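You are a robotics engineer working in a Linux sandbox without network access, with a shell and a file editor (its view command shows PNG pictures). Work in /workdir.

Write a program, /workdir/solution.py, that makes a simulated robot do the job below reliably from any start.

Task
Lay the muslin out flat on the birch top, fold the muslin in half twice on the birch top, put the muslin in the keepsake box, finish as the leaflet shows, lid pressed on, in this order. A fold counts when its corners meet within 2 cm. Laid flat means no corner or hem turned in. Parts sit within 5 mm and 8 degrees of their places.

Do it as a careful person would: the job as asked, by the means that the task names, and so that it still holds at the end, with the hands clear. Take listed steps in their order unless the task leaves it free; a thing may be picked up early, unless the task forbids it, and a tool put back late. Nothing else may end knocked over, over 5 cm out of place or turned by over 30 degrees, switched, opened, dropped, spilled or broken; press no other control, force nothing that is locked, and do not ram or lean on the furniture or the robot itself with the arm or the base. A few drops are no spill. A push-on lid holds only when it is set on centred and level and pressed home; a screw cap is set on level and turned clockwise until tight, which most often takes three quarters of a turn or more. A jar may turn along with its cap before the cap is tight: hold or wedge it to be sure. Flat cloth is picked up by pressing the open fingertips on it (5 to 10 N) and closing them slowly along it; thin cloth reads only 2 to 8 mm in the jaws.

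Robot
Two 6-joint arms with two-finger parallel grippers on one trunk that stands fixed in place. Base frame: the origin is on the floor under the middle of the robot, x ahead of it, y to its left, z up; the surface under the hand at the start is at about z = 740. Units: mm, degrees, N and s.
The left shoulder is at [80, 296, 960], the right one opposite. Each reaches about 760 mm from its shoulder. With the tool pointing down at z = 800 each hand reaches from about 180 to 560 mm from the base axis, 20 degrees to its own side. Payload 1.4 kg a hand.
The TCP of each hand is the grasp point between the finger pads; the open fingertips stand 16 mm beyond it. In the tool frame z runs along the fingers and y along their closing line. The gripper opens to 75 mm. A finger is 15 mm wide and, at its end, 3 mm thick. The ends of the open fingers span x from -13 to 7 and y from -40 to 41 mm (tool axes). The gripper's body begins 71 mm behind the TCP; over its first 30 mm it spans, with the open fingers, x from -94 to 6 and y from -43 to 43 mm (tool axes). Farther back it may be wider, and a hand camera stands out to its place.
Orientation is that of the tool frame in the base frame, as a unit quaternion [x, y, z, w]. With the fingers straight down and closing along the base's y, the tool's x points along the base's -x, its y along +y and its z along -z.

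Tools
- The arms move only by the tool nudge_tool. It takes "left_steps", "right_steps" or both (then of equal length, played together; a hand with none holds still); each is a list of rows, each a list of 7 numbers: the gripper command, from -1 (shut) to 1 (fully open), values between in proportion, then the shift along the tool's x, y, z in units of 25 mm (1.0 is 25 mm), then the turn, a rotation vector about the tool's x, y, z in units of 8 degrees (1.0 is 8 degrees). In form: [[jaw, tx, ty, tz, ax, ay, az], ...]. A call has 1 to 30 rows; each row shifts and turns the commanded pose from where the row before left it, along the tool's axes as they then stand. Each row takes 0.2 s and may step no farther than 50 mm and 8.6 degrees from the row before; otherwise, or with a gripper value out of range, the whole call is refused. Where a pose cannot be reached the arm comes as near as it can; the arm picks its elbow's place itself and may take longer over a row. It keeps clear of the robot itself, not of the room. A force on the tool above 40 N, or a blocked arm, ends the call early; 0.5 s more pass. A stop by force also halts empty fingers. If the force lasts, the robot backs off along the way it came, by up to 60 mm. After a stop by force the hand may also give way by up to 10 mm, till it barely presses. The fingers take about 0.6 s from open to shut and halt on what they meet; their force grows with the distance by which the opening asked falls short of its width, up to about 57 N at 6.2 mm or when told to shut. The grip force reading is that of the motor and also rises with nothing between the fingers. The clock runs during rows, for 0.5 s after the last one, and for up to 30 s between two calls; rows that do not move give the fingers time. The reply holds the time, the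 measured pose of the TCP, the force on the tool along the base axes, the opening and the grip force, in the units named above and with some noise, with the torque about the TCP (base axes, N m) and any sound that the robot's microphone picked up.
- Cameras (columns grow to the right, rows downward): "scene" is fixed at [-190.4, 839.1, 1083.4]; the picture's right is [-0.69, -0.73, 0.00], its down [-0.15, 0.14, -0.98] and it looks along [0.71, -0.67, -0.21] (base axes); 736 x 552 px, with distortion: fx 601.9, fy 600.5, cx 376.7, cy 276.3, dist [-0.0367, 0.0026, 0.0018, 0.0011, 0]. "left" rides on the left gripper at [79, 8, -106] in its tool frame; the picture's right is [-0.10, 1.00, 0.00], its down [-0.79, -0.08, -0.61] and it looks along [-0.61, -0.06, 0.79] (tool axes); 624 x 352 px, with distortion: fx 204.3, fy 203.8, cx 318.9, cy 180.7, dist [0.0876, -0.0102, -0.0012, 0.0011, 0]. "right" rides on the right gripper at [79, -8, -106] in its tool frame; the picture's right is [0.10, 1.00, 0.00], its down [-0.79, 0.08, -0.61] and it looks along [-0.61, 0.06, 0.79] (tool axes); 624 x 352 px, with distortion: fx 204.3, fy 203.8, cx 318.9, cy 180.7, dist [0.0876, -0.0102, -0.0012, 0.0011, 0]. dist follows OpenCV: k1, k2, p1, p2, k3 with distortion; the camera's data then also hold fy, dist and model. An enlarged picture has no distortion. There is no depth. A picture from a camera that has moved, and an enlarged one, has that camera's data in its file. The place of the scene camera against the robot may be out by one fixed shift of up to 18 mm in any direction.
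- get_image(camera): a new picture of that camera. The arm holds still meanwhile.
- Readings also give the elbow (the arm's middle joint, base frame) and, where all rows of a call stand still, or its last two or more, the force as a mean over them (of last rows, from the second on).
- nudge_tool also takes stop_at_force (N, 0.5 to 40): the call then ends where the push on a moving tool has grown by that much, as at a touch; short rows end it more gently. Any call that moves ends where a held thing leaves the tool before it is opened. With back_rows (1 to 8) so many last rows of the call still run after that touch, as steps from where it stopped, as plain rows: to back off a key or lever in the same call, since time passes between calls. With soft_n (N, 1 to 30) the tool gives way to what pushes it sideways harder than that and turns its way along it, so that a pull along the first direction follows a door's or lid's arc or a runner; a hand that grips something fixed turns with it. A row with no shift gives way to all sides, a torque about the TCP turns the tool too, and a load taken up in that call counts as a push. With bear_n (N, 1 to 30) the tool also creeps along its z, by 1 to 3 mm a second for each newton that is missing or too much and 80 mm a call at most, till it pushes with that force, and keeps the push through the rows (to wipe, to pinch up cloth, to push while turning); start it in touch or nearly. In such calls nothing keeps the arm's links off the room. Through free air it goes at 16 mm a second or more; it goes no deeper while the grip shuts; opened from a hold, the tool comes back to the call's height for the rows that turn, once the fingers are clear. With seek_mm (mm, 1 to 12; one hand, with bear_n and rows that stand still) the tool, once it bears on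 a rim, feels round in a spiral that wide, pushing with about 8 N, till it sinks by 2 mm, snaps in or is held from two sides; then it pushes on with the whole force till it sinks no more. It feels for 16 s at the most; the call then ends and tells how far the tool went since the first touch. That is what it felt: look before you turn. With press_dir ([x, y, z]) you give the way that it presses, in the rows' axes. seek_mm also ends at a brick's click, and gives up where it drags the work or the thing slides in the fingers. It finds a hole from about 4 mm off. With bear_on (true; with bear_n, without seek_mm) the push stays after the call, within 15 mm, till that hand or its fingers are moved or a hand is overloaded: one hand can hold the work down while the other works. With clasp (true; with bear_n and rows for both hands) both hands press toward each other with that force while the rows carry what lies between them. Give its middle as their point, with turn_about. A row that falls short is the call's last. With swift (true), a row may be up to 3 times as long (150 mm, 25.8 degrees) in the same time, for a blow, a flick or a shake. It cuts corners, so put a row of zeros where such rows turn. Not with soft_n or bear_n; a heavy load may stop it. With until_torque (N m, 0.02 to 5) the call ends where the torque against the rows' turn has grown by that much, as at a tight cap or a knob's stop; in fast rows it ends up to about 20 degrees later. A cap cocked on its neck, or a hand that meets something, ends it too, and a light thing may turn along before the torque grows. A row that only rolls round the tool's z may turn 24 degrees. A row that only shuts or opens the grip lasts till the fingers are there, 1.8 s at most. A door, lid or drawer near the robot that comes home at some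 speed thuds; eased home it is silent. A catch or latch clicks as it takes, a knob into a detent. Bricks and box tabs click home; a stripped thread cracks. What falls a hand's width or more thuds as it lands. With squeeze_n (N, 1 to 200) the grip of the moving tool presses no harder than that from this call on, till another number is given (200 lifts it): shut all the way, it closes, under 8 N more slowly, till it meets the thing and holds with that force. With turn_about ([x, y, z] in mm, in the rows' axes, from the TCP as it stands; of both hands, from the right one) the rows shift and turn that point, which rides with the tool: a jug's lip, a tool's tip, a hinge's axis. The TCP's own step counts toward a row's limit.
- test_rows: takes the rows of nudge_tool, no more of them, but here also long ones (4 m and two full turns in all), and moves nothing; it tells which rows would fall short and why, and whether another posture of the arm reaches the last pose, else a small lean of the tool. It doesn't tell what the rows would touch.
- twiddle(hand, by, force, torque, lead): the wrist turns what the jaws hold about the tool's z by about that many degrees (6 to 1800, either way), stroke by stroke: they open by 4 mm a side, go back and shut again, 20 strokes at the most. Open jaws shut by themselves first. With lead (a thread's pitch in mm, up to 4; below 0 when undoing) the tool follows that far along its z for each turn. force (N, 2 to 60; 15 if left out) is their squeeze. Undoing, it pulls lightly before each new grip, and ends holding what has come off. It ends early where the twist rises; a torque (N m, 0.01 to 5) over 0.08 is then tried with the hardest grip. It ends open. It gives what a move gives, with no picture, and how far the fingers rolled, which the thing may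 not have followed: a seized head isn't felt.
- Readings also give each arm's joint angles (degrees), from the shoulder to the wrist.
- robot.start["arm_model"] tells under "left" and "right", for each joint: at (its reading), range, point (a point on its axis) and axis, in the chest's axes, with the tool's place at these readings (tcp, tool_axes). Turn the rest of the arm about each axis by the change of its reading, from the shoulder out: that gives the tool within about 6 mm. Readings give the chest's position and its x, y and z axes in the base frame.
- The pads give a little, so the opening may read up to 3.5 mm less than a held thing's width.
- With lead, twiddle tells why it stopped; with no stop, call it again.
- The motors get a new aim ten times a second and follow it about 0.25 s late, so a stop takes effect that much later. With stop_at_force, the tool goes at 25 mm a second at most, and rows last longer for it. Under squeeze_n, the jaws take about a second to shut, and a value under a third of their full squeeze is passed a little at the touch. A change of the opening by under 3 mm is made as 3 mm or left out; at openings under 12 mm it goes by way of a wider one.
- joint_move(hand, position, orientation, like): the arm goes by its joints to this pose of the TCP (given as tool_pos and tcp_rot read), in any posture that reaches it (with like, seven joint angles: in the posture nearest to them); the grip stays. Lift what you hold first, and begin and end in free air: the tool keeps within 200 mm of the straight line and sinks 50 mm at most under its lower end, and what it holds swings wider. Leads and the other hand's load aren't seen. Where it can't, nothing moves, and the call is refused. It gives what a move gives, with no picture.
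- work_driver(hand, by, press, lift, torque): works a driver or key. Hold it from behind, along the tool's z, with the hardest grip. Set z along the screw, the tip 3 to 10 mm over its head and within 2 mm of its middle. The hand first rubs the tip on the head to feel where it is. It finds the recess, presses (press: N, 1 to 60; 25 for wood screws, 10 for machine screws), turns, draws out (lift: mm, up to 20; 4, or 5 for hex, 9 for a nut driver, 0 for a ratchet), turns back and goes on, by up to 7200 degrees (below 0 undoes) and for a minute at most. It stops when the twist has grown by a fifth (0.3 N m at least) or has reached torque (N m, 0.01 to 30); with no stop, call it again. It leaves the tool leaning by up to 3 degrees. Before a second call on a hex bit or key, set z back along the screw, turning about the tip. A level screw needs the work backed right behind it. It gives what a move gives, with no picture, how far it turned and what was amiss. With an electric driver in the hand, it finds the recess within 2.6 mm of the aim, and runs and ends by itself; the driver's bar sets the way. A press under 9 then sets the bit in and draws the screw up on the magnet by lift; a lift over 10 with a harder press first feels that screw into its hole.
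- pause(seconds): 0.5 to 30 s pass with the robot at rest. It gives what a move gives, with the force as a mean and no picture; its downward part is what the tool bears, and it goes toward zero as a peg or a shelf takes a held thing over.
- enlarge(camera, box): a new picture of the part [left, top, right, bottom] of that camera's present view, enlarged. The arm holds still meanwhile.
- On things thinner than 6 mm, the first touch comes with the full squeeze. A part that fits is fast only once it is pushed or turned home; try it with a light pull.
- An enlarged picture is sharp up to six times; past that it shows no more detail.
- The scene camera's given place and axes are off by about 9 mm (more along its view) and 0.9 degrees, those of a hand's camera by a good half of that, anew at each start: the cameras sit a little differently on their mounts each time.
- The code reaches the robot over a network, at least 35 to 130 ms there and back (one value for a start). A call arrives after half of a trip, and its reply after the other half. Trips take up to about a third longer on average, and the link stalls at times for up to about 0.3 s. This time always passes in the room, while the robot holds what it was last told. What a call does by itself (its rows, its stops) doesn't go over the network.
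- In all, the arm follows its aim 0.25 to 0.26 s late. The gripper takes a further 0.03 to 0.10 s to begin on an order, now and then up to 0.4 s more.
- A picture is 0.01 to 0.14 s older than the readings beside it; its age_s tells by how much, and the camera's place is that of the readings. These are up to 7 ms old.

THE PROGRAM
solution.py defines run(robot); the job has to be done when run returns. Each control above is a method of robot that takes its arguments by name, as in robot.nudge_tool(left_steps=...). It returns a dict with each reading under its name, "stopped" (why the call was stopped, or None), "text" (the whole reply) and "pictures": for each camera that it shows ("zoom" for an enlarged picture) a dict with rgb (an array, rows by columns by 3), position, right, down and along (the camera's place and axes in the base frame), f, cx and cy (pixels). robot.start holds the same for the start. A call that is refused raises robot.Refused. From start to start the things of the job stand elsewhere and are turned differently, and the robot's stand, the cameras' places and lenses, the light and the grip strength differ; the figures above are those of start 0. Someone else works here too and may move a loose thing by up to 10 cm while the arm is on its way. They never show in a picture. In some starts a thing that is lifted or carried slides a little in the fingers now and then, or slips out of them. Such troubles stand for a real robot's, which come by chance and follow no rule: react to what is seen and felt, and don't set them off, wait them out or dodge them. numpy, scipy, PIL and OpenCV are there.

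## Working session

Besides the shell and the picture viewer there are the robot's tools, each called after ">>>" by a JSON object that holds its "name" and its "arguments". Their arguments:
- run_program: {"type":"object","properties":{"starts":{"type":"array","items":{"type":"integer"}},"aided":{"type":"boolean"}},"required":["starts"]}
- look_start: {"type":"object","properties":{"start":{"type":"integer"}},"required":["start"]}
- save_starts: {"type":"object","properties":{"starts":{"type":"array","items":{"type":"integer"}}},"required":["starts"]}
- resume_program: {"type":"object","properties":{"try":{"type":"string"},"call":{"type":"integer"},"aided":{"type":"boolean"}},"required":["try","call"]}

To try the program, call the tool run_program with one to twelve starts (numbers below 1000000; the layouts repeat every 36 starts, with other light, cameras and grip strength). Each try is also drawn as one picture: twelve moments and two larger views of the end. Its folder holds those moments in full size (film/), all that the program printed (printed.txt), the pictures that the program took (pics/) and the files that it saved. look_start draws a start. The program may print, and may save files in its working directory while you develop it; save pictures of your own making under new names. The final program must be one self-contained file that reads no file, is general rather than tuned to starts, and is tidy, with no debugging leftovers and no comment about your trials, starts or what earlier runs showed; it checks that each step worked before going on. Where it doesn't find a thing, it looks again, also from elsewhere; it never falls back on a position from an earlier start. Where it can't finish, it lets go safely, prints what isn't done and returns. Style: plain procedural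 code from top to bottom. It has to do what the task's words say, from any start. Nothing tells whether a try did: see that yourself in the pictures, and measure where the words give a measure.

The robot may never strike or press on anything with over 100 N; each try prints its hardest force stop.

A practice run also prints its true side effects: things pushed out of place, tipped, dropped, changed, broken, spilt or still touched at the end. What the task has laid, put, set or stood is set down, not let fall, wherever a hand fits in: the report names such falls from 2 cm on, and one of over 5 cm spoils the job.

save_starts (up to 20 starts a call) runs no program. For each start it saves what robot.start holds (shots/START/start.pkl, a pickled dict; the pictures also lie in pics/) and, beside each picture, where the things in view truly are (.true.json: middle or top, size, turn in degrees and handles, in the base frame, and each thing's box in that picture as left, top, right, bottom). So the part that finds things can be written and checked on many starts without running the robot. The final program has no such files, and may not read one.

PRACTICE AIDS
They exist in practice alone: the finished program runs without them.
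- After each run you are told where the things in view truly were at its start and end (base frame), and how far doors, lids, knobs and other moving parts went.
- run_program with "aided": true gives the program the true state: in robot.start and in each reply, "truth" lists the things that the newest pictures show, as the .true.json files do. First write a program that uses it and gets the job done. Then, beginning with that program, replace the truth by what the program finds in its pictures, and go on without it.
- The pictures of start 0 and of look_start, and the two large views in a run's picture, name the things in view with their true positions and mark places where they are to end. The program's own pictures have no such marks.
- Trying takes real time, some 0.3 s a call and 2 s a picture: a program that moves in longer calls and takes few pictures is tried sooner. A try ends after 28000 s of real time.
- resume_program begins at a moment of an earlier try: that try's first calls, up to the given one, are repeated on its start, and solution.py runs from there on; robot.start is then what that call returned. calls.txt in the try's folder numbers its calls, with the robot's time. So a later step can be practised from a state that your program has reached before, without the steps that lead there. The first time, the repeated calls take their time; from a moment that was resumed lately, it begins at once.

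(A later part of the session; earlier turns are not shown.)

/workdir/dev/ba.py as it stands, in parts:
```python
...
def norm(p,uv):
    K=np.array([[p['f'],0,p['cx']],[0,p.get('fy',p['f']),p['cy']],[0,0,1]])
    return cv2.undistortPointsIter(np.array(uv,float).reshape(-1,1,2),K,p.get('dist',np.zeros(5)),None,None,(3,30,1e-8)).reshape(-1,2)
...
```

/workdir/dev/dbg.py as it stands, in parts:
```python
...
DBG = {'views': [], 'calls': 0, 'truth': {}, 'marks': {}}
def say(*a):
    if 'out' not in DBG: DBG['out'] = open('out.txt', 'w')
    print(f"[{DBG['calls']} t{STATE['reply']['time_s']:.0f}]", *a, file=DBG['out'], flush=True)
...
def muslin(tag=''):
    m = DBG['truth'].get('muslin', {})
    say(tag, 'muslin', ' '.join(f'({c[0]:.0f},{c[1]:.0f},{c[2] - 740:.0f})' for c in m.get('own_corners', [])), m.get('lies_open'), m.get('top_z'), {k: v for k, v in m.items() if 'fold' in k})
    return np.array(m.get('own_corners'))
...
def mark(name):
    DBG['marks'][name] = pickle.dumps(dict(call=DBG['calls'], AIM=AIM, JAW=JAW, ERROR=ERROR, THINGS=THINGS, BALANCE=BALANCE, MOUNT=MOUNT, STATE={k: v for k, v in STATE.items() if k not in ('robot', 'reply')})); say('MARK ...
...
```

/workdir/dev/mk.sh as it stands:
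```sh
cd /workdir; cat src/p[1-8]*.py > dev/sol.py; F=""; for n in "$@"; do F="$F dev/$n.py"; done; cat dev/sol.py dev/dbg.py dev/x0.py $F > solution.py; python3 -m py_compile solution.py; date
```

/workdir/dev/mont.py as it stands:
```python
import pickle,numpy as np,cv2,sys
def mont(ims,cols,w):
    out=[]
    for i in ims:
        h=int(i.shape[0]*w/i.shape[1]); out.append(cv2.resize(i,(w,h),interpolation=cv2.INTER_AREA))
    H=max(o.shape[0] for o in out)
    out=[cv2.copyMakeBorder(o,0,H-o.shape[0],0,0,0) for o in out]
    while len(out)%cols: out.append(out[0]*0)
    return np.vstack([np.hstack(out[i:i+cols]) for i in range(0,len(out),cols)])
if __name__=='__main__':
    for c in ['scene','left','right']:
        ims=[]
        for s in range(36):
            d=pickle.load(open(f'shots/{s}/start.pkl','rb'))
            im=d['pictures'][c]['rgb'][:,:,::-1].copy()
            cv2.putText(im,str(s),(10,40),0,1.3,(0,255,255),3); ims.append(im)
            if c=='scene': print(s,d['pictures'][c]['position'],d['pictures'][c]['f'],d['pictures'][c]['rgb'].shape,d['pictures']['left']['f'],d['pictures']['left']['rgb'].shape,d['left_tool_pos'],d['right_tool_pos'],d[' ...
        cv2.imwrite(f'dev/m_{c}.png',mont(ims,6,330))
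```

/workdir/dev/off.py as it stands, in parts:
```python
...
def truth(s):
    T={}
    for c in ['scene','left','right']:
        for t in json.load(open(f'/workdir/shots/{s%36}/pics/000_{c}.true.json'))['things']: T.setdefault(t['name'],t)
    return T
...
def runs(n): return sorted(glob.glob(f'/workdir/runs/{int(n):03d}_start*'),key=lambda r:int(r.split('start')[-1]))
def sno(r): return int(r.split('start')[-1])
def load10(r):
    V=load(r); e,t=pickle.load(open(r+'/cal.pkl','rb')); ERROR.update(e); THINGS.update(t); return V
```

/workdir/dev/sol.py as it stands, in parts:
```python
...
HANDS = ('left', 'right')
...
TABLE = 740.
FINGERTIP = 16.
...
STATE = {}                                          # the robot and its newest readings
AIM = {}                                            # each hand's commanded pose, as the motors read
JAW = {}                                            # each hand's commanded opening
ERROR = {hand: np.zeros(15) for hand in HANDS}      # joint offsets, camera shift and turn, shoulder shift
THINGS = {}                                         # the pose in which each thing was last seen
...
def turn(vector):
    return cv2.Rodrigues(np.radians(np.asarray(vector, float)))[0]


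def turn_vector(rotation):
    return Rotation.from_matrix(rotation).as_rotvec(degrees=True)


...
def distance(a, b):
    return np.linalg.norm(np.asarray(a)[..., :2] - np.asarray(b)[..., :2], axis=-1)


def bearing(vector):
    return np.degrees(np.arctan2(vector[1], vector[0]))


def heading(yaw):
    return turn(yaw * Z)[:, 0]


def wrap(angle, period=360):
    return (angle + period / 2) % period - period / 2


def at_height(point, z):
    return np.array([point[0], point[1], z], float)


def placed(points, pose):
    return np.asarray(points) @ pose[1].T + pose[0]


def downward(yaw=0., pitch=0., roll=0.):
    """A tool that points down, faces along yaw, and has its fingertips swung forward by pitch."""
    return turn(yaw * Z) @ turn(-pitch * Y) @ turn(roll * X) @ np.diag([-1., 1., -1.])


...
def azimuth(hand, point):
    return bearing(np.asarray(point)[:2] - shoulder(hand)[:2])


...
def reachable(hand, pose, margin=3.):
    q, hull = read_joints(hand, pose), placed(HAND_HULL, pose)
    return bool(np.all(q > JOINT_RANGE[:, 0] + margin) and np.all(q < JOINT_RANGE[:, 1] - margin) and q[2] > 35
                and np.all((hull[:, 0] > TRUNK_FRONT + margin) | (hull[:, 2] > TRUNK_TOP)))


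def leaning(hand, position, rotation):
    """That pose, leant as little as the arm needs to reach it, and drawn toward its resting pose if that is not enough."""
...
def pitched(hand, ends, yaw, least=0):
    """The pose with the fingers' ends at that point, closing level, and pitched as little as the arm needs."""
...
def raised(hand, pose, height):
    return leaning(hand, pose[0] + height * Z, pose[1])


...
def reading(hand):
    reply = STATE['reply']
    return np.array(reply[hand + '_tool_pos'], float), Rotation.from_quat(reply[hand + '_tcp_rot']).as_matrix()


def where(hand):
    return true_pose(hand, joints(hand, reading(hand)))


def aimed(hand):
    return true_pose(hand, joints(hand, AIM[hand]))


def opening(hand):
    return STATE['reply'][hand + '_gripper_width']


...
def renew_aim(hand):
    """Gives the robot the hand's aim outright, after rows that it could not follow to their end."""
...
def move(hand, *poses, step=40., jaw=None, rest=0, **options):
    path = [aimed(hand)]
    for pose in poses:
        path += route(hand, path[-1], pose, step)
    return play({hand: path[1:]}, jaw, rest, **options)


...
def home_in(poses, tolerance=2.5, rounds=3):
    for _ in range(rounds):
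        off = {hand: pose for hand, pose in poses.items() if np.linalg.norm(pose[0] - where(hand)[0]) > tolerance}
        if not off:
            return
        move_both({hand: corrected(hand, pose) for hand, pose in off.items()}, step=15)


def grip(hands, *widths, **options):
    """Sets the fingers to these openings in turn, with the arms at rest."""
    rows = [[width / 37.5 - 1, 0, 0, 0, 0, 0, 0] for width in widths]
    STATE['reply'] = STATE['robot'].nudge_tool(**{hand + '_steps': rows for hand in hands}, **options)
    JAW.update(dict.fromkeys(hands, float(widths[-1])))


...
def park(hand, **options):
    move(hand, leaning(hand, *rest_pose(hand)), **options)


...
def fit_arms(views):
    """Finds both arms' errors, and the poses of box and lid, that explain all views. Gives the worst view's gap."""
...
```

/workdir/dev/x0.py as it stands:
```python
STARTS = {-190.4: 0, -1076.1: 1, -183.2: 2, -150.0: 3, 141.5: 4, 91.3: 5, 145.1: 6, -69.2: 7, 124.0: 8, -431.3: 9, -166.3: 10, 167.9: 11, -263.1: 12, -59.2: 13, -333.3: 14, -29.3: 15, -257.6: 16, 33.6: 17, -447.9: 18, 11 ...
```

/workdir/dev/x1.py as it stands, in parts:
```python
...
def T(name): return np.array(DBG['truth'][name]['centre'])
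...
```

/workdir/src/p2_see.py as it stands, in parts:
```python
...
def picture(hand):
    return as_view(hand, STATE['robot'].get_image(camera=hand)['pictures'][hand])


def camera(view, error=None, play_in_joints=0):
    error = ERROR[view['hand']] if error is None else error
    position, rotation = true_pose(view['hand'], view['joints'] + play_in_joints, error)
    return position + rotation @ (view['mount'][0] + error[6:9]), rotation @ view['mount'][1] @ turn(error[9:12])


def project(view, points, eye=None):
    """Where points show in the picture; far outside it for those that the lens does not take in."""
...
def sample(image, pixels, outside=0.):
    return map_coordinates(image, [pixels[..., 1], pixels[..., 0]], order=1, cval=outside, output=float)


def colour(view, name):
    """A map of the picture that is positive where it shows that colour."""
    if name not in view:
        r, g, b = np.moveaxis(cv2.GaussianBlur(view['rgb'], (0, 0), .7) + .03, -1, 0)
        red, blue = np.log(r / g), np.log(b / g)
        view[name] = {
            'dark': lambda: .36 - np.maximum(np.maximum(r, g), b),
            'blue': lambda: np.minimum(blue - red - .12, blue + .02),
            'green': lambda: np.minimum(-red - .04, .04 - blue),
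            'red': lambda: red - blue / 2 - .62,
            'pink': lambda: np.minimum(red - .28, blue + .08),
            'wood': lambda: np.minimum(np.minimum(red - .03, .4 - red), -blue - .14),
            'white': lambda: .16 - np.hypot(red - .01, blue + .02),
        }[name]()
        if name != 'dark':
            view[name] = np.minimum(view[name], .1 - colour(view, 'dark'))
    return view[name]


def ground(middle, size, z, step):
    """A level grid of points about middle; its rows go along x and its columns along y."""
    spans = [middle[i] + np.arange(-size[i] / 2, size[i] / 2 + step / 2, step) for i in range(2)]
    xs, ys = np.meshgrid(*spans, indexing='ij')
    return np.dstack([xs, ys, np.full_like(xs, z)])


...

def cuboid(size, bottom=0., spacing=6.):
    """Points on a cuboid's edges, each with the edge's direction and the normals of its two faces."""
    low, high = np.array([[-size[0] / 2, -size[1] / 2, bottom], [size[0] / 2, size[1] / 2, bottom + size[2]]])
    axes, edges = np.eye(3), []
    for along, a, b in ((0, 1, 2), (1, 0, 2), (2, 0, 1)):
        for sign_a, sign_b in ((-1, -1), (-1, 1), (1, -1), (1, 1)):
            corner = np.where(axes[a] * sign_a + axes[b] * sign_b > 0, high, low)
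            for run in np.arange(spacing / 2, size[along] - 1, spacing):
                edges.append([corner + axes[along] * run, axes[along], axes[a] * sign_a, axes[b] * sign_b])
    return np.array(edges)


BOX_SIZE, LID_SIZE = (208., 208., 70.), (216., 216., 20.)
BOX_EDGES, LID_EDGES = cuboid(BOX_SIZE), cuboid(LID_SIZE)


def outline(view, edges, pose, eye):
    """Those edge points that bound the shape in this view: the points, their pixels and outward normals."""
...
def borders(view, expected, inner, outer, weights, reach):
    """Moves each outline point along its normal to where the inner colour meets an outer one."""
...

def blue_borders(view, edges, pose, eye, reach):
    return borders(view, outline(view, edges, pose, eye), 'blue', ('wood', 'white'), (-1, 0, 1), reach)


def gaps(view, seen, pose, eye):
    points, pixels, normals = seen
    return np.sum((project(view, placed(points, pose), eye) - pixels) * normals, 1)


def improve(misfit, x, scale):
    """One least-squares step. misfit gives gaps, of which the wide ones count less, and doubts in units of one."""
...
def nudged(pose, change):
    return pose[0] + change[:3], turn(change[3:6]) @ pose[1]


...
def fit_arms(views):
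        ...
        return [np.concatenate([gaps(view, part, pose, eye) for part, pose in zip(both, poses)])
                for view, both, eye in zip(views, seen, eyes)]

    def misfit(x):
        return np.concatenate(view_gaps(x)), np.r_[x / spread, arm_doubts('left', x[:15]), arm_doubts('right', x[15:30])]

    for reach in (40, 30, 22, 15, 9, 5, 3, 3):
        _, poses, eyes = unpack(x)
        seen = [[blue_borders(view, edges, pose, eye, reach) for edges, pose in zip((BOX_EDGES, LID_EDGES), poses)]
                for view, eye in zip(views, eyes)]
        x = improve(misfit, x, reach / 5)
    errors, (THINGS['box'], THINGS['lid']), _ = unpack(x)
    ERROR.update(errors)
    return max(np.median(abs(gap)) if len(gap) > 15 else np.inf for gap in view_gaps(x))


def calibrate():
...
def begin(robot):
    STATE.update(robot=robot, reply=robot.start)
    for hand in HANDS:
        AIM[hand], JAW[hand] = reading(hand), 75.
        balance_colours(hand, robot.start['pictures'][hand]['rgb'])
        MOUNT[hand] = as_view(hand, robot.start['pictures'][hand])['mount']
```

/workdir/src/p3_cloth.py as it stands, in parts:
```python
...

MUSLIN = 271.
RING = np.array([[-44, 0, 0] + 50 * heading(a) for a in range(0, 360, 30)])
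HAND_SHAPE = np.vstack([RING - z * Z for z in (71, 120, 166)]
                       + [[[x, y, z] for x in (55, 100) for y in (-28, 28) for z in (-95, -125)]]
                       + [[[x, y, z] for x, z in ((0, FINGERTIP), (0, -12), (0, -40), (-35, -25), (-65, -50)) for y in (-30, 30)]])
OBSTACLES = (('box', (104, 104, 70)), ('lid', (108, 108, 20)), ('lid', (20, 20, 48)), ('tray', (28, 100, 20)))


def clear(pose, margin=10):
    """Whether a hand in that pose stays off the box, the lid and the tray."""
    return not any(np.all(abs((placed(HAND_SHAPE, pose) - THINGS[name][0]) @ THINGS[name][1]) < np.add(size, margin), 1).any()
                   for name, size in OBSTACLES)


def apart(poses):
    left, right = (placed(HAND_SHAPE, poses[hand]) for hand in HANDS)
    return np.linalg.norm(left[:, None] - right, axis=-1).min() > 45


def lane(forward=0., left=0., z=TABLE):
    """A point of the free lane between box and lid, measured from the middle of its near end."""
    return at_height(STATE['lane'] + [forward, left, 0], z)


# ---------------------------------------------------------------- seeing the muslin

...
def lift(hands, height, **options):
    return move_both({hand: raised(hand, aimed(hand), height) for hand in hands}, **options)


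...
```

View /workdir/dev/a.png

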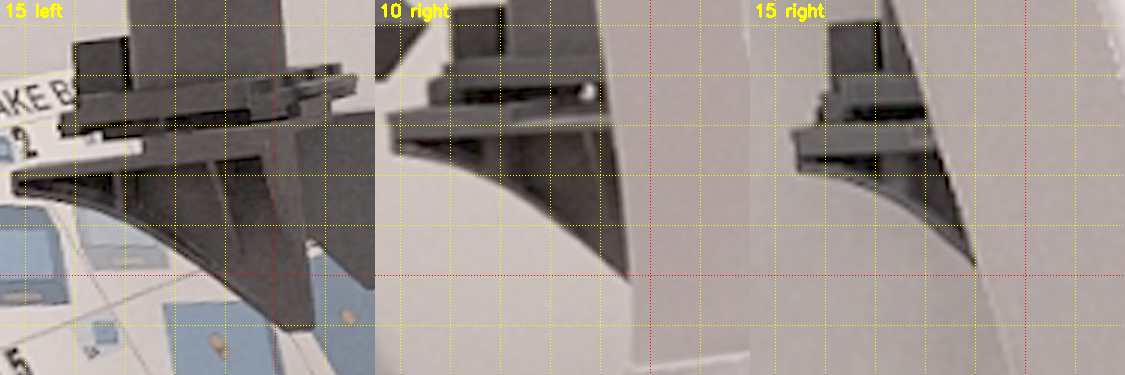

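```bash
cd /workdir; cp src/p3_cloth.py dev/p3_v5.py; python3 - <<'E'
import re
p=open('src/p2_see.py').read()
p=p.replace("""            'white': lambda: .16 - np.hypot(red - .01, blue + .02),
""","""            'white': lambda: .16 - np.hypot(red - .01, blue + .05),
            'grey': lambda: .2 - np.hypot(red + .05, blue - .02),
""")
p=p.replace("""BOX_SIZE, LID_SIZE = (208., 208., 70.), (216., 216., 20.)
BOX_EDGES, LID_EDGES = cuboid(BOX_SIZE), cuboid(LID_SIZE)
""","""def disc(radius, z):
    \"\"\"The like for the border of a thin disc.\"\"\"
    return np.array([[radius * heading(a) + z * Z, heading(a + 90), Z, heading(a) / 10 - Z] for a in range(0, 360, 6)])


SIZE = {'box': (208, 208, 70), 'lid': (216, 216, 20), 'tray': (56, 199, 20), 'tin': (41, 41, 25), 'brick': (45, 25, 24)}
SYMMETRY = {'box': 90, 'lid': 90, 'tray': 180, 'tin': 15, 'brick': 180}
COLOUR = {'box': 'blue', 'lid': 'blue', 'tray': 'white', 'tin': 'grey', 'brick': 'red'}
EDGES = {'box': cuboid(SIZE['box']), 'lid': cuboid(SIZE['lid']), 'tray': cuboid(SIZE['tray'], 3.),
         'tin': disc(20.5, 25), 'brick': cuboid(SIZE['brick'], 2.)}
CONTRASTS = {                                       # other colours, and a mix of channels that falls toward them
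    'blue': [(('wood', 'white'), (-1, 0, 1))],
    'white': [(('wood',), (-1, 0, 1)), (('blue', 'green'), (1, 0, -.6))],
    'grey': [(('wood',), (-1, 0, 1))],
    'red': [(('wood', 'white', 'blue', 'green'), (1, -1, 0))]}
""")
p=p.replace("def cuboid(size, bottom=0., spacing=6.):","def cuboid(size, spacing=6.):").replace("[[-size[0] / 2, -size[1] / 2, bottom], [size[0] / 2, size[1] / 2, bottom + size[2]]]","[[-size[0] / 2, -size[1] / 2, 0], [size[0] / 2, size[1] / 2, size[2]]]")
p=p.replace("""def blue_borders(view, edges, pose, eye, reach):
    return borders(view, outline(view, edges, pose, eye), 'blue', ('wood', 'white'), (-1, 0, 1), reach)
""","""def seen_borders(view, name, pose, eye, reach):
    expected = outline(view, EDGES[name], pose, eye)
    found = [borders(view, expected, COLOUR[name], *contrast, reach) for contrast in CONTRASTS[COLOUR[name]]]
    return [np.concatenate(part) for part in zip(*found)]
""")
p=p.replace("[[blue_borders(view, edges, pose, eye, reach) for edges, pose in zip((BOX_EDGES, LID_EDGES), poses)]","[[seen_borders(view, name, pose, eye, reach) for name, pose in zip(('box', 'lid'), poses)]")
open('src/p2_see.py','w').write(p)
p=open('src/p3_cloth.py').read()
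a=p.index("MUSLIN = 271."); b=p.index("def lane(")
p=p[:a]+'''MUSLIN = 271.
HAND_BODY = np.array([[-44, 0, z] + 50 * heading(a) for a in range(0, 360, 30) for z in (-71, -120, -166)]
                     + [[x, y, z] for x in (55, 100) for y in (-28, 28) for z in (-95, -125)])
FINGER_PROFILE = [(6, -70), (6, 16), (-5, 16), (-39, -24), (-55, -35), (-94, -46)]
FINGER = np.vstack([np.linspace([a[0], 0, a[1]], [b[0], 0, b[1]], 9) for a, b in zip(FINGER_PROFILE, FINGER_PROFILE[1:])])
BLOCKS = [('box', (101 * x, 101 * y, 35), (4 + 100 * abs(y), 4 + 100 * abs(x), 35)) for x, y in ((1, 0), (-1, 0), (0, 1), (0, -1))]
BLOCKS += [(name, (0, 0, SIZE[name][2] / 2), np.divide(SIZE[name], 2)) for name in ('lid', 'tray', 'tin', 'brick')]


def clear(pose, width=56, margin=10, taken=None):
    """Whether a hand in that pose stays off the wall, the leaflets and all things but the one to be taken."""
    points = placed(np.vstack([HAND_BODY, FINGER + (width / 2 + 2) * Y, FINGER - (width / 2 + 2) * Y]), pose)
    ahead, left, up = (points - STATE['home'][0]).T
    if np.any((left < margin - 798) | (ahead > 265 + up / 2)):
        return False
    return not any(np.all(abs((points - THINGS[name][0]) @ THINGS[name][1] - middle) < np.add(half, margin), 1).any()
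                   for name, middle, half in BLOCKS if name != taken and name in THINGS)


def apart(poses):
    left, right = (placed(np.vstack([HAND_BODY, [[0, -30, FINGERTIP], [0, 30, FINGERTIP]]]), poses[hand]) for hand in HANDS)
    return np.linalg.norm(left[:, None] - right, axis=-1).min() > 45


'''+p[b:]
open('src/p3_cloth.py','w').write(p)
E
cat > src/p4_parts.py <<'E'


# ---------------------------------------------------------------- finding the parts

STANDING = (15, 15, 3, 6, 6, 15)                    # how far a pose may be off: shifts and turns
LEVEL = (15, 15, .7, .1, .1, 10)
IN_HAND = (4, 4, 3, 5, 5, 5)


def search(name, views):
    """The pose in which a thing best explains the views, wherever on the table, and how well (up to 1)."""
    size, step = np.array(SIZE[name]), 6. if COLOUR[name] == 'blue' else 2.5
    grid = ground(STATE['home'][0] + [55, -320, 0], (430, 970), TABLE + 3 + size[2] * (.5 if name == 'brick' else .9), step)
    pixels = [project(view, grid) for view in views]
    own, wood = (np.sum([sample(colour(view, hue), at) > 0 for view, at in zip(views, pixels)], 0)
                 for hue in (COLOUR[name], 'wood'))
    evidence = np.float32((own - wood) / np.maximum(own + wood, 1))
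    for other in {'tin': ['tray'], 'box': ['lid'], 'lid': ['box']}.get(name, []):
        evidence[np.all(abs((grid - THINGS[other][0]) @ THINGS[other][1])[..., :2] < np.divide(SIZE[other][:2], 2), -1)] = 0
    local, best = ground((0, 0), [2 * step * np.ceil(size.max() * .75 / step + 6)] * 2, 0, step), (-1, None)
    for yaw in range(0, SYMMETRY[name], 6 if size.max() > 100 else 15):
        beyond = distance(local, 0 * X) - size[0] / 2 if name == 'tin' else np.max((abs(local @ turn(yaw * Z)) - size / 2)[..., :2], -1)
        inside, ring = beyond < 0, (beyond > 2 * step) & (beyond < 5 * step)
        match = cv2.filter2D(evidence, -1, np.float32(inside / inside.sum() - ring / ring.sum()) / 2, borderType=cv2.BORDER_CONSTANT)
        if match.max() > best[0]:
            best = match.max(), (at_height(grid.reshape(-1, 3)[match.argmax()], TABLE + 3 * (name != 'box')), turn(wrap(yaw, SYMMETRY[name]) * Z))
    return best[::-1]


def fit(name, views, pose, spread, reaches=(14, 9, 5, 3, 3)):
    """Moves a pose until the thing's outline lies on its borders in the views. None if they don't bear it out."""
    eyes, x = [camera(view) for view in views], np.zeros(6)

    def view_gaps(x):
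        return [gaps(view, part, nudged(pose, x), eye) for view, part, eye in zip(views, seen, eyes)]

    for reach in reaches:
        seen = [seen_borders(view, name, nudged(pose, x), eye, reach) for view, eye in zip(views, eyes)]
        x = improve(lambda x: (np.concatenate(view_gaps(x)), x / spread), x, reach / 5)
    counts = [np.sum(abs(gap) < 1.2) for gap in view_gaps(x)]
    STATE['fit'] = counts, [len(g) for g in view_gaps(x)]
    return nudged(pose, x) if min(counts) >= 20 else None


def look(hand, target, yaw, back=135):
    """A picture that shows the target just short of the fingertips."""
    for pitch in range(0, 50, 4):
        rotation = downward(yaw, pitch)
        pose = target - rotation @ [25 - back / 3, 0, back], rotation
        if reachable(hand, pose, 5) and clear(pose, 75):
            break
    move(hand, leaning(hand, *pose), jaw=75, rest=2)
    return picture(hand)


def recognise(name, views):
    pose, match = search(name, views)
    STATE['match'] = match
    pose = match > .4 and fit(name, views, pose, LEVEL if name == 'box' else STANDING)
    if pose:
        THINGS[name] = pose
    return bool(pose)


def locate(hand, name):
    """Looks for a thing where it was last seen and then all over the table. Gives the views that show it."""
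    home = STATE['home'][0]
    places = [(THINGS[name][0], 200 if COLOUR[name] == 'blue' else 135)] if name in THINGS else []
    places += [(home + [x, y, 0], 200) for y in {'left': (-320, -60), 'right': (-600, -340)}[hand] for x in (170, 30)]
    for target, back in places:
        toward = azimuth(hand, target)
        views = [look(hand, target, toward / 2 + splay, back) for splay in (-20, 20)]
        if recognise(name, views):
            return views
    return None


# ---------------------------------------------------------------- carrying the parts

GRIPS = {                                           # the fingers' ends in the thing's axes, turns between grasps, width
    'tray': ((0, 0, 8), 180, 49.3), 'tin': ((0, 0, 13), 15, 41.), 'brick': ((0, 0, 12), 180, 25.), 'lid': ((0, 0, 27), 15, 27.5)}


def upright(pose):
    return pose[0], turn(bearing(pose[1][:, 0]) * Z)


def grasp_options(hand, name):
    """Poses for taking a thing, each with a cost for its slant."""
    (ends, period, _), (position, rotation) = GRIPS[name], THINGS[name]
    spot, toward = placed(ends, THINGS[name]), azimuth(hand, position)
    yaws = [wrap(bearing(rotation[:, 0]) + k) for k in range(0, 360, period)]
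    for yaw in (yaw for yaw in yaws if abs(wrap(yaw - toward)) < 115):
        for pitch in range(-30, 41, 5):
            for roll in (0, -8, 8, -16, 16, -24, 24):
                axes = downward(yaw, pitch, roll)
                offset = (name == 'tray') * -8 * heading(yaw)
                yield pitch ** 2 + 6 * roll ** 2 + wrap(yaw - toward) ** 2 / 40, (spot + offset - axes @ [0, 0, FINGERTIP], axes)


def plan(hand, name, goal, final):
    """A pose for taking a thing, and the thing's pose at the goal, that the arm reaches with room to spare."""
    start, width = upright(THINGS[name]), GRIPS[name][2] + 26
    period = SYMMETRY[name] if final or COLOUR[name] in ('blue', 'white') else 15

    def free(pose, width):
        return reachable(hand, pose, 5) and reachable(hand, (pose[0] + 45 * Z, pose[1]), 2) and clear(pose, width, 4, name)

    for _, grasp in sorted(grasp_options(hand, name), key=lambda option: option[0] + final * bearing(-option[1][1][:, 0]) ** 2 / 10):
        if free(grasp, width):
            spins = [goal[1] @ turn(k * Z) @ start[1].T for k in range(0, 360, period)]
            ends = [((goal[0] + spin @ (grasp[0] - start[0]), spin @ grasp[1]), spin) for spin in spins]
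            end, spin = min(ends, key=lambda option: abs(wrap(bearing(-option[0][1][:, 0]) - (0 if final else azimuth(hand, goal[0])))))
            if reachable(hand, end, 5) if final else free(end, width):
                return grasp, (goal[0], spin @ start[1])
    raise RuntimeError(f'the {name} lies out of reach')


def lower(hand, pose, press=8.):
    """Lowers the hand to that pose, mending its sideways drift, till it presses. Gives how much too high it stays."""
    lag = where(hand)[0][2] - aimed(hand)[0][2]
    while True:
        position, (aim, rotation) = where(hand)[0], aimed(hand)
        above = position[2] - pose[0][2]
        if position[2] - aim[2] > max(lag, 0) + 6 + press or above < 1.5 - press:
            return above
        mend = np.clip(.7 * (pose[0] - position), -3, 3)
        if not move(hand, (aim + [mend[0], mend[1], -np.clip(above / 2, 4 if press else 2, 12)], rotation), step=8):
            return where(hand)[0][2] - pose[0][2]


def holds(hand, name):
    return JAW[hand] == 0 and abs(opening(hand) + 1.5 - GRIPS[name][2]) < 4.5


def take(hand, name, goal, final=False):
    """Finds a thing and takes it. Gives the pose that it is to have at the goal, or None."""
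    views = locate(hand, name)
    if not views:
        return None
    width = min(GRIPS[name][2] + 26, 75)
    grasp = plan(hand, name, goal, final)[0]
    move(hand, raised(hand, grasp, 100), raised(hand, grasp, 50), jaw=width, rest=2)
    seen = fit(name, views + [picture(hand)], THINGS[name], STANDING, (5, 3, 3))
    if not seen:
        return None
    THINGS[name] = seen
    grasp, goal = plan(hand, name, goal, final)
    move(hand, raised(hand, grasp, 50), raised(hand, grasp, 26), step=20)
    home_in({hand: raised(hand, grasp, 26)}, 1.5)
    lower(hand, grasp, 0)
    grip([hand], 0)
    position, rotation = where(hand)
    STATE['grasp'] = rotation.T @ (seen[0] - position), rotation.T @ upright(seen)[1]
    if holds(hand, name):
        return goal
    release(hand, width)
    return None


def release(hand, width):
    grip([hand], width)
    lift([hand], 30, step=10)
    lift([hand], 60)


def in_hand(hand):
    """Where the held thing is."""
    pose = where(hand)
    return placed(STATE['grasp'][0], pose), pose[1] @ STATE['grasp'][1]


def hand_for(pose, above=0.):
    """The hand's pose that brings the held thing to that pose, or so far above it."""
    rotation = pose[1] @ STATE['grasp'][1].T
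    return pose[0] + above * Z - rotation @ STATE['grasp'][0], rotation


def check_grasp(hand, name, view):
    """Notes how the held thing truly sits in the hand."""
    seen = fit(name, [view], in_hand(hand), IN_HAND)
    if seen:
        position, rotation = where(hand)
        STATE['grasp'] = rotation.T @ (seen[0] - position), rotation.T @ seen[1]
    return bool(seen)


def carry(hand, name, *poses):
    """Moves the hand through these poses. False, with the hand lifted, if the thing has slipped out of it."""
    for pose in poses:
        move(hand, leaning(hand, *pose), step=22)
        THINGS[name] = upright((at_height(in_hand(hand)[0], TABLE), in_hand(hand)[1]))
        if not holds(hand, name):
            release(hand, 75)
            return False
    return True


def set_aside(hand, name, spot):
    """Carries a thing low over the table to that spot and sets it down."""
    goal = take(hand, name, (spot, np.eye(3)))
    if not goal or not carry(hand, name, raised(hand, aimed(hand), 42), hand_for(goal, 45), hand_for(goal, 20)):
        return False
    home_in({hand: hand_for(goal, 20)}, 3, 2)
    lower(hand, hand_for(goal), 4)
    release(hand, min(GRIPS[name][2] + 26, 75))
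    THINGS[name] = goal
    return True


# ---------------------------------------------------------------- packing

SEATS = {'tray': ('box', (70.5, 0, 35.5)), 'tin': ('tray', (0, 0, 2.7)), 'brick': ('tray', (0, 81.2, 2.7)), 'lid': ('box', (0, 0, 54))}


def seat(name, like=None):
    """A part's place, turned as nearly like that pose as its symmetry allows."""
    base, offset = SEATS[name]
    rotation = upright(THINGS[base])[1]
    rotation = rotation @ turn(-(bearing(rotation[:, 0]) - wrap(bearing(rotation[:, 0]), SYMMETRY[base])) * Z)
    spin = 0 if like is None else bearing(like[1][:, 0]) - bearing(rotation[:, 0])
    return THINGS[base][0] + rotation @ offset, rotation @ turn((spin - wrap(spin, SYMMETRY[name])) * Z)


def line_up(name, goal, above):
    """Brings the held part exactly over its place, going by pictures. Gives that place."""
    for _ in range(3):
        view = picture('left')
        check_grasp('left', name, view)
        box = fit('box', [view], THINGS['box'], (2, 5, .5, .1, .1, 2))
        if box:
            THINGS['box'] = box
        goal = seat(name, goal)
        say('   line', box and box[0], STATE['fit'], 'grasp', STATE['grasp'][0], 'off', in_hand('left')[0] - goal[0], turn_vector(in_hand('left')[1] @ goal[1].T))
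        if distance(in_hand('left')[0], goal[0]) < .8:
            break
        home_in({'left': hand_for(goal, above)}, .7, 5)
    return goal


def pack(name):
    """Takes a part from the middle of the table with the left hand and sets it in its place."""
    goal = take('left', name, seat(name), True)
    if not goal:
        return False
    above = TABLE + 78 - goal[0][2]
    beside = hand_for((placed([0, -125 - SIZE[name][1] / 2, 0], THINGS['box']), goal[1]), 25)
    if not carry('left', name, raised('left', aimed('left'), 25)):
        return False
    check_grasp('left', name, picture('left'))
    over = hand_for(goal, above + 12)
    if not carry('left', name, (at_height(beside[0], over[0][2]), beside[1]), over):
        return False
    above = above if name in ('tray', 'lid') else 26
    carry('left', name, hand_for(goal, above))
    home_in({'left': hand_for(goal, above)}, 1.5)
    goal = line_up(name, goal, above)
    high = lower('left', hand_for(goal))
    say('   lowered', round(high, 1), in_hand('left')[0] - goal[0]); picture('left'); report(name)
    if high > 5:
        rows = [[-1, 0, 0, 0, 0, 0, 0]] * 3
        STATE['reply'] = STATE['robot'].nudge_tool(left_steps=rows, bear_n=20 if name == 'lid' else 6, seek_mm=4)
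        AIM['left'] = reading('left'); renew_aim('left')
        say('   sought', in_hand('left')[0] - goal[0]); picture('left'); report(name)
    release('left', GRIPS[name][2] + 6)
    THINGS[name] = goal
    return True
E
cat > dev/c5.py <<'E'
NAMES = {'box': 'keepsake box', 'lid': 'keepsake lid', 'tray': 'little tray', 'tin': 'tooth tin', 'brick': 'toy brick'}
def report(name, tag='truth'):
    t = DBG['truth'].get(NAMES[name]); b = DBG['truth'].get('keepsake box')
    if t and b: say('   ', tag, name, np.array(t['centre']) - b['centre'], t['yaw'], t['tilt'], t['foot_top_z'], 'box', b['centre'], b['yaw'])
def off_truth(name):
    t = DBG['truth'].get(NAMES[name])
    if not t or name not in THINGS: return ''
    c = placed([0, 0, {'lid': 23.5}.get(name, SIZE[name][2] / 2)], THINGS[name])
    return f"err {c - t['centre']} yaw {wrap(bearing(THINGS[name][1][:, 0]) - t['yaw'] - 90, SYMMETRY[name]):.1f} tilt {np.degrees(np.arccos(THINGS[name][1][2, 2])):.0f}/{t['tilt']}"
def logged(name, after=None):
    f = globals()[name]
    def g(*a, **k):
        r = f(*a, **k); (after or (lambda r, *a, **k: say(' ', name, '->', r if isinstance(r, (bool, type(None))) else '.', [x for x in a if isinstance(x, (str, tuple, bool, int, float, np.floating)) and np.isscalar(x)])))(r, *a, **k); return r
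    globals()[name] = g
def slant(R):
    yaw = bearing(R[:, 1]) - 90; z = turn(-yaw * Z) @ R[:, 2]; return np.round([yaw, np.degrees(np.arcsin(z[0])), np.degrees(np.arcsin(z[1]))])
logged('recognise', lambda r, name, views: say('  recognise', name, r, round(float(STATE['match']), 2), STATE.get('fit'), off_truth(name)))
logged('plan', lambda r, hand, name, *a: say('   plan', hand, name, r[0][0], slant(r[0][1]), off_truth(name), STATE.get('fit')))
logged('take', lambda r, hand, name, *a: say('  take', hand, name, bool(r), opening(hand), STATE.get('grasp', [0])[0]))
logged('check_grasp', lambda r, hand, name, v: say('   in hand', name, r, STATE['fit'], STATE['grasp'][0]))
for n in ('set_aside', 'pack'): logged(n)
E
cat > dev/e40.py <<'E'
def main(robot):
    begin(robot); calibrate(); STATE['home'] = THINGS['box']; b = THINGS['box'][0]; STATE['shirt'] = np.zeros((0, 3))
    for name in ('tray', 'tin', 'brick'): locate('right', name)
    park('right'); m = at_height(T('muslin'), TABLE)
    pose = pitched('left', m + 6 * Z, -40); move('left', raised('left', pose, 100), jaw=75); move('left', pose, step=15); grip(['left'], 0)
    pose = pitched('left', b + [205, -215, 30], -20); lift(['left'], 60); move('left', pose); grip(['left'], 75); lift(['left'], 100); park('left'); muslin()
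    x = max(b[0] - 65, 265); y = b[1] - 560
    for n in ('brick', 'tin'):
        if THINGS[n][0][0] < x + 108 + 38: y = max(y, THINGS[n][0][1] + 108 + 40)
    any(set_aside('right', 'lid', np.array([x, y, TABLE + 5])) for _ in range(3)); mark('ready')
    middle = np.array([max(b[0] - 25, 320), max(b[1] - 315, -20), TABLE])
    for name in ('tray', 'tin', 'brick', 'lid'):
        any(set_aside('right', name, middle) for _ in range(3)); park('right')
        locate('left', 'box'); mark(name)
        any(pack(name) for _ in range(3))
        look('left', placed([50, 0, 55], THINGS['box']), 0); report(name, 'PACKED'); park('left')
E
bash dev/mk.sh x1 c5 e40; cd dev; cat > t43.py <<'E'
from off import *
import time
exec(open('c5.py').read().split('def logged')[0]); DBG={}
for r in runs(10):
    V=load10(r); STATE['home']=THINGS['box']; DBG['truth']=truth(sno(r)); t=time.time()
    for n in ('tray','tin','brick'):
        ok=recognise(n,[V[16],V[17]]); print(sno(r),n,ok,round(float(STATE['match']),2),np.array(STATE.get('fit')).tolist(),off_truth(n),end=' | ')
    print(round(time.time()-t,1))
    for n in ('tray','tin','brick','lid'):
        if n in THINGS:
            try: g=plan('right',n,(np.array([350,0,740.]),np.eye(3)),False)[0]
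            except Exception as e: print('   ',e)
    for n in ('tray','tin','brick'): THINGS.pop(n,0)
E
python3 t43.py
```

```text
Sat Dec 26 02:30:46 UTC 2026
0 tray True 0.71 [[150, 154], [164, 167]] err [12.5 -7.6 -4. ] yaw 4.0 tilt 18/0 | 0 tin True 0.57 [[60, 60], [60, 60]] err [ 5.  -7.  -6.5] yaw -0.7 tilt 14/16 | 0 brick True 0.95 [[90, 90], [90, 90]] err [  4.8  -8.7 -10. ] yaw -1.7 tilt 3/0 | 0.2
    the tray lies out of reach
5 tray True 0.54 [[115, 99], [115, 107]] err [-0.9 -2.  -1.4] yaw -0.6 tilt 1/0 | 5 tin True 0.8 [[60, 46], [60, 46]] err [ 3.3 -6.6 -4.9] yaw -4.0 tilt 2/0 | 5 brick False 0.71 [[90, 0], [90, 0]]  | 0.2
8 tray True 0.53 [[91, 83], [94, 95]] err [-25.8  -2.1  -2.1] yaw 1.2 tilt 3/0 | 8 tin True 0.8 [[60, 47], [60, 47]] err [ 3.4 -5.5 -6. ] yaw -1.0 tilt 2/0 | 8 brick True 0.81 [[34, 83], [40, 90]] err [ 7.3 -4.3 -8.2] yaw 3.9 tilt 8/0 | 0.2
12 tray True 0.5 [[54, 51], [85, 82]] err [-3.8 -1.6 -1.7] yaw 7.2 tilt 3/0 | 12 tin True 0.92 [[60, 60], [60, 60]] err [ 6.5 -4.5 -5.7] yaw 1.1 tilt 3/0 | 12 brick True 0.9 [[90, 90], [90, 90]] err [ 5.1 -7.1 -8.9] yaw -0.3 tilt 2/0 | 0.2
15 tray True 0.67 [[177, 157], [177, 169]] err [-1.1  0.  -4. ] yaw -0.5 tilt 1/0 | 15 tin True 0.74 [[53, 57], [56, 57]] err [ 2.7 -5.  -9. ] yaw -2.1 tilt 15/19 | 15 brick True 0.96 [[42, 90], [42, 90]] err [ 0.3 -5.  -8.8] yaw -1.0 tilt 4/0 | 0.2
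17 tray True 0.77 [[132, 83], [139, 101]] err [ 1.2 -1.4 -3.8] yaw -0.3 tilt 1/0 | 17 tin True 0.92 [[60, 60], [60, 60]] err [ 5.6 -4.9 -8. ] yaw -3.0 tilt 3/0 | 17 brick True 1.0 [[53, 90], [53, 90]] err [  3.2  -5.4 -10.2] yaw -1.0 tilt 3/0 | 0.2
22 tray True 0.42 [[42, 67], [54, 70]] err [ 1.5 -3.8 -1.8] yaw 1.9 tilt 3/0 | 22 tin True 0.66 [[60, 23], [60, 31]] err [ 5.4 -4.7 -5. ] yaw 0.9 tilt 9/12 | 22 brick True 1.0 [[29, 90], [29, 90]] err [ 2.  -4.8 -7.2] yaw 0.1 tilt 1/0 | 0.2
24 tray True 0.59 [[131, 102], [131, 127]] err [ 1.5 -1.3 -2.6] yaw 0.6 tilt 2/0 | 24 tin True 0.95 [[57, 56], [60, 60]] err [  9.4 -10.6  -7.8] yaw -3.0 tilt 4/0 | 24 brick False 0.72 [[6, 37], [22, 58]]  | 0.2
26 tray True 0.48 [[97, 85], [104, 98]] err [-2.  -3.5 -2.1] yaw 0.5 tilt 5/9 | 26 tin False 0.56 [[27, 0], [29, 0]]  | 26 brick True 0.78 [[90, 90], [90, 90]] err [ 6.1 -5.5 -8.1] yaw -1.8 tilt 5/0 | 0.2
    the tray lies out of reach
31 tray True 0.61 [[130, 135], [141, 140]] err [ 1.5 -0.9 -4.2] yaw 0.5 tilt 0/0 | 31 tin True 0.6 [[26, 41], [31, 41]] err [ 5.5 -2.2 -6.9] yaw -0.9 tilt 4/0 | 31 brick True 0.93 [[86, 90], [90, 90]] err [ 4.9 -3.4 -7.3] yaw -2.9 tilt 6/0 | 0.2
33 tray True 0.81 [[174, 155], [177, 178]] err [-2.8 -0.5 -2.3] yaw -0.9 tilt 2/0 | 33 tin True 0.96 [[60, 57], [60, 60]] err [ 1.6 -3.1 -7.8] yaw 3.1 tilt 4/0 | 33 brick False 0.44 [[0, 0], [0, 0]]  | 0.2
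34 tray True 0.78 [[172, 171], [180, 178]] err [ 1.5 -2.7 -5.3] yaw 1.5 tilt 1/0 | 34 tin True 0.88 [[60, 51], [60, 51]] err [ 6.7 -6.2 -8.7] yaw -1.0 tilt 3/0 | 34 brick False 0.99 [[0, 90], [0, 90]]  | 0.2
```

```bash
cd /workdir; python3 - <<'E'
p=open('src/p4_parts.py').read()
p=p.replace("eyes, x = [camera(view) for view in views], np.zeros(6)","eyes, x, spread = [camera(view) for view in views], np.zeros(7), np.r_[spread, .6]")
p=p.replace("return [gaps(view, part, nudged(pose, x), eye) for view, part, eye in zip(views, seen, eyes)]","return [gaps(view, part, nudged(pose, x), eye) + x[6] for view, part, eye in zip(views, seen, eyes)]")
p=p.replace("STATE['fit'] = counts, [len(g) for g in view_gaps(x)]","STATE['fit'] = [int(c) for c in counts], [len(g) for g in view_gaps(x)], round(float(x[6]), 2)")
p=p.replace("reaches=(14, 9, 5, 3, 3)","reaches=(9, 7, 5, 3, 3)").replace("STANDING = (15, 15, 3, 6, 6, 15) ","STANDING = (10, 10, 2, 4, 4, 10) ")
open('src/p4_parts.py','w').write(p)
E
bash dev/mk.sh x1 c5 e40; cd dev; sed -i "s/np.array(STATE.get('fit')).tolist()/STATE.get('fit')[2]/" t43.py; python3 t43.py
```

```text
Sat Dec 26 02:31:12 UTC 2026
0 tray True 0.71 -0.75 err [10.7 -8.2 -2.4] yaw 4.7 tilt 15/0 | 0 tin True 0.57 -0.52 err [ 3.  -6.1 -4.5] yaw -0.9 tilt 11/16 | 0 brick True 0.95 -0.25 err [ 3.9 -8.  -8.7] yaw -0.8 tilt 0/0 | 0.2
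    the tray lies out of reach
5 tray True 0.54 0.21 err [ 0.4 -2.3 -2.6] yaw -1.0 tilt 1/0 | 5 tin True 0.8 0.22 err [ 2.7 -5.9 -4.5] yaw -4.0 tilt 0/0 | 5 brick False 0.71 -0.5  | 0.2
8 tray True 0.53 0.65 err [-24.2  -0.6  -2.9] yaw 0.4 tilt 2/0 | 8 tin True 0.8 -0.08 err [ 2.  -4.7 -4.6] yaw -1.0 tilt 2/0 | 8 brick True 0.81 -0.59 err [ 3.6 -3.7 -5.3] yaw 1.5 tilt 4/0 | 0.2
12 tray True 0.5 0.45 err [-2.5 -1.3 -3.2] yaw 7.4 tilt 3/0 | 12 tin True 0.92 0.25 err [ 6.  -4.3 -5.7] yaw 1.0 tilt 1/0 | 12 brick True 0.9 -0.14 err [ 4.5 -6.5 -7.8] yaw 0.1 tilt 1/0 | 0.2
15 tray True 0.67 0.45 err [ 0.3  0.2 -5.4] yaw -0.3 tilt 2/0 | 15 tin True 0.74 -0.21 err [ 1.2 -4.2 -6.8] yaw -1.9 tilt 12/19 | 15 brick True 0.96 -0.07 err [-0.2 -4.4 -7.4] yaw -0.8 tilt 4/0 | 0.2
17 tray True 0.77 0.36 err [ 2.1 -1.1 -4.9] yaw -0.3 tilt 1/0 | 17 tin True 0.92 0.18 err [ 4.2 -4.2 -7. ] yaw -3.0 tilt 1/0 | 17 brick True 1.0 -0.06 err [ 2.5 -4.7 -8.4] yaw -0.6 tilt 2/0 | 0.2
22 tray True 0.42 0.39 err [ 3.3 -3.2 -2.9] yaw 1.3 tilt 2/0 | 22 tin False 0.66 -0.22  | 22 brick True 1.0 -0.12 err [ 1.5 -4.4 -5.5] yaw 0.0 tilt 2/0 | 0.2
24 tray True 0.59 0.63 err [ 4.8 -2.5 -4.6] yaw -0.1 tilt 2/0 | 24 tin True 0.95 0.35 err [ 8.6 -9.5 -7.3] yaw -3.0 tilt 2/0 | 24 brick False 0.72 -0.69  | 0.2
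26 tray True 0.48 0.27 err [-0.9 -3.1 -2.5] yaw 0.1 tilt 6/9 | 26 tin False 0.56 0.27  | 26 brick True 0.78 -0.28 err [ 3.7 -4.1 -5.5] yaw -0.7 tilt 1/0 | 0.2
    the tray lies out of reach
31 tray True 0.61 0.58 err [ 3.7 -0.1 -6.1] yaw 0.5 tilt 3/0 | 31 tin True 0.6 0.2 err [ 3.7 -1.  -5.3] yaw -0.9 tilt 2/0 | 31 brick True 0.93 -0.67 err [ 2.8 -2.  -3.9] yaw -0.1 tilt 1/0 | 0.2
33 tray True 0.81 0.18 err [-2.2 -0.3 -3.3] yaw -0.6 tilt 1/0 | 33 tin True 0.96 0.33 err [ 0.9 -2.9 -7.8] yaw 3.0 tilt 1/0 | 33 brick False 0.44 0.0  | 0.2
34 tray True 0.78 0.58 err [ 2.8 -2.4 -6.7] yaw 1.4 tilt 3/0 | 34 tin True 0.88 0.21 err [ 5.4 -4.8 -7.3] yaw -1.0 tilt 1/0 | 34 brick False 0.99 -0.86  | 0.2
```

```bash
cd /workdir/dev; cat > t44.py <<'E'
from off import *
exec(open('c5.py').read().split('def logged')[0]); DBG={}
for r in runs(10):
    V=load10(r); old=ERROR['right'].copy()
    if sno(r)==0: print([(v['hand'][0],v['call']) for v in V]); print([camera(v)[0].round() for v in V[16:]])
    for h in HANDS: ERROR[h]=np.zeros(15)
    g=fit_arms(V[2:16]); STATE['home']=THINGS['box']; DBG['truth']=truth(sno(r)); print(sno(r),round(g,2),abs(old-ERROR['right']).max().round(1),ERROR['right'][12:],'box',off_truth('box')[4:22],'lid',off_truth('lid')[4:22],end=' ')
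    for n in ('tin','brick'):
        ok=recognise(n,[V[16],V[17]]) if 'tray' in THINGS or recognise('tray',[V[17],V[18]]) else 0; print(n,off_truth(n)[4:22],end=' | ')
    print()
    for n in ('tray','tin','brick'): THINGS.pop(n,0)
E
python3 t44.py
```

```text
[('l', 0), ('r', 0), ('l', 4), ('l', 6), ('l', 8), ('l', 10), ('l', 12), ('l', 14), ('l', 16), ('r', 19), ('r', 21), ('r', 23), ('r', 25), ('r', 27), ('r', 29), ('r', 31), ('r', 34), ('r', 36), ('r', 38), ('r', 40), ('r', 42), ('l', 45), ('l', 47)]
[array([ 322., -245.,  981.]), array([ 309., -304.,  985.]), array([ 357., -303.,  955.]), array([ 340., -137.,  972.]), array([ 382., -101., 1003.]), array([ 365.,  177., 1015.]), array([ 317.,  123., 1073.])]
0 0.17 0.2 [10.6 -2.3 -2.2] box [-0.3  1.   0.1] y lid [-0.7 -0.8 -0.4] y tin [ 3.2 -5.8 -4.5] y | brick [ 4.1 -7.8 -8.7] y | 
5 0.11 0.0 [0.3 2.  1. ] box [ 1.4  0.4 -0.1] y lid [ 0.1 -1.2 -1.3] y tin [ 2.8 -5.9 -4.5] y | brick  | 
8 0.2 0.0 [-1.   1.5  1. ] box [-0.5  1.6 -0.2] y lid [-1.6 -0.1 -0.9] y tin [ 2.  -4.5 -4.6] y | brick [ 3.5 -3.4 -5.1] y | 
12 0.11 0.1 [14.7 -1.2 -1.7] box [-0.8  2.4 -0.1] y lid [-1.6  1.7 -0.6] y tin [ 6.1 -4.1 -5.7] y | brick [ 4.6 -6.4 -7.8] y | 
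15 0.1 0.1 [6.5 0.4 1.6] box [-2.6  2.3 -0. ] y lid [-2.3  0.8 -0.5] y tin [ 1.2 -4.2 -6.8] y | brick [-0.1 -4.5 -7.4] y | 
17 0.16 0.0 [ 2.2 -1.6 -1.1] box [-1.5  1.9 -0. ] y lid [-1.5  0.5 -1.5] y tin [ 4.1 -4.1 -7. ] y | brick [ 2.4 -4.7 -8.4] y | 
22 0.14 0.0 [ 8.8 -3.9 -1.5] box [-0.2  3.3 -0.1] y lid [-1.8  2.3  0.3] y tin  | brick [ 1.5 -4.3 -5.5] y | 
24 0.09 0.2 [18.6  0.3 -1.9] box [-0.3  1.2  0. ] y lid [-0.2 -0.4 -0.6] y tin [ 8.8 -9.3 -7.3] y | brick  | 
26 0.14 0.0 [-10.4   1.6   1.7] box [-0.4  0.5 -0.1] y lid [-1.2 -0.4 -0.1] y tin  | brick [ 3.7 -4.2 -5.5] y | 
31 0.12 0.1 [-10.1  -1.3   3.4] box [-1.1  2.8 -0.1] y lid [ 0.9  1.2 -0.8] y tin [ 3.2 -1.3 -5.3] y | brick [ 2.7 -2.2 -3.9] y | 
33 0.11 0.1 [ 2.   2.3 -0.2] box [ 0.3  1.7 -0.1] y lid [-3.8  0.6 -0.3] y tin [ 1.  -2.8 -7.8] y | brick  | 
34 0.1 0.0 [ 3.8 -2.5 -0.4] box [-2.6  0.5 -0.1] y lid [ 0.1 -0.1 -1.5] y tin [ 5.5 -4.9 -7.3] y | brick  | 
```

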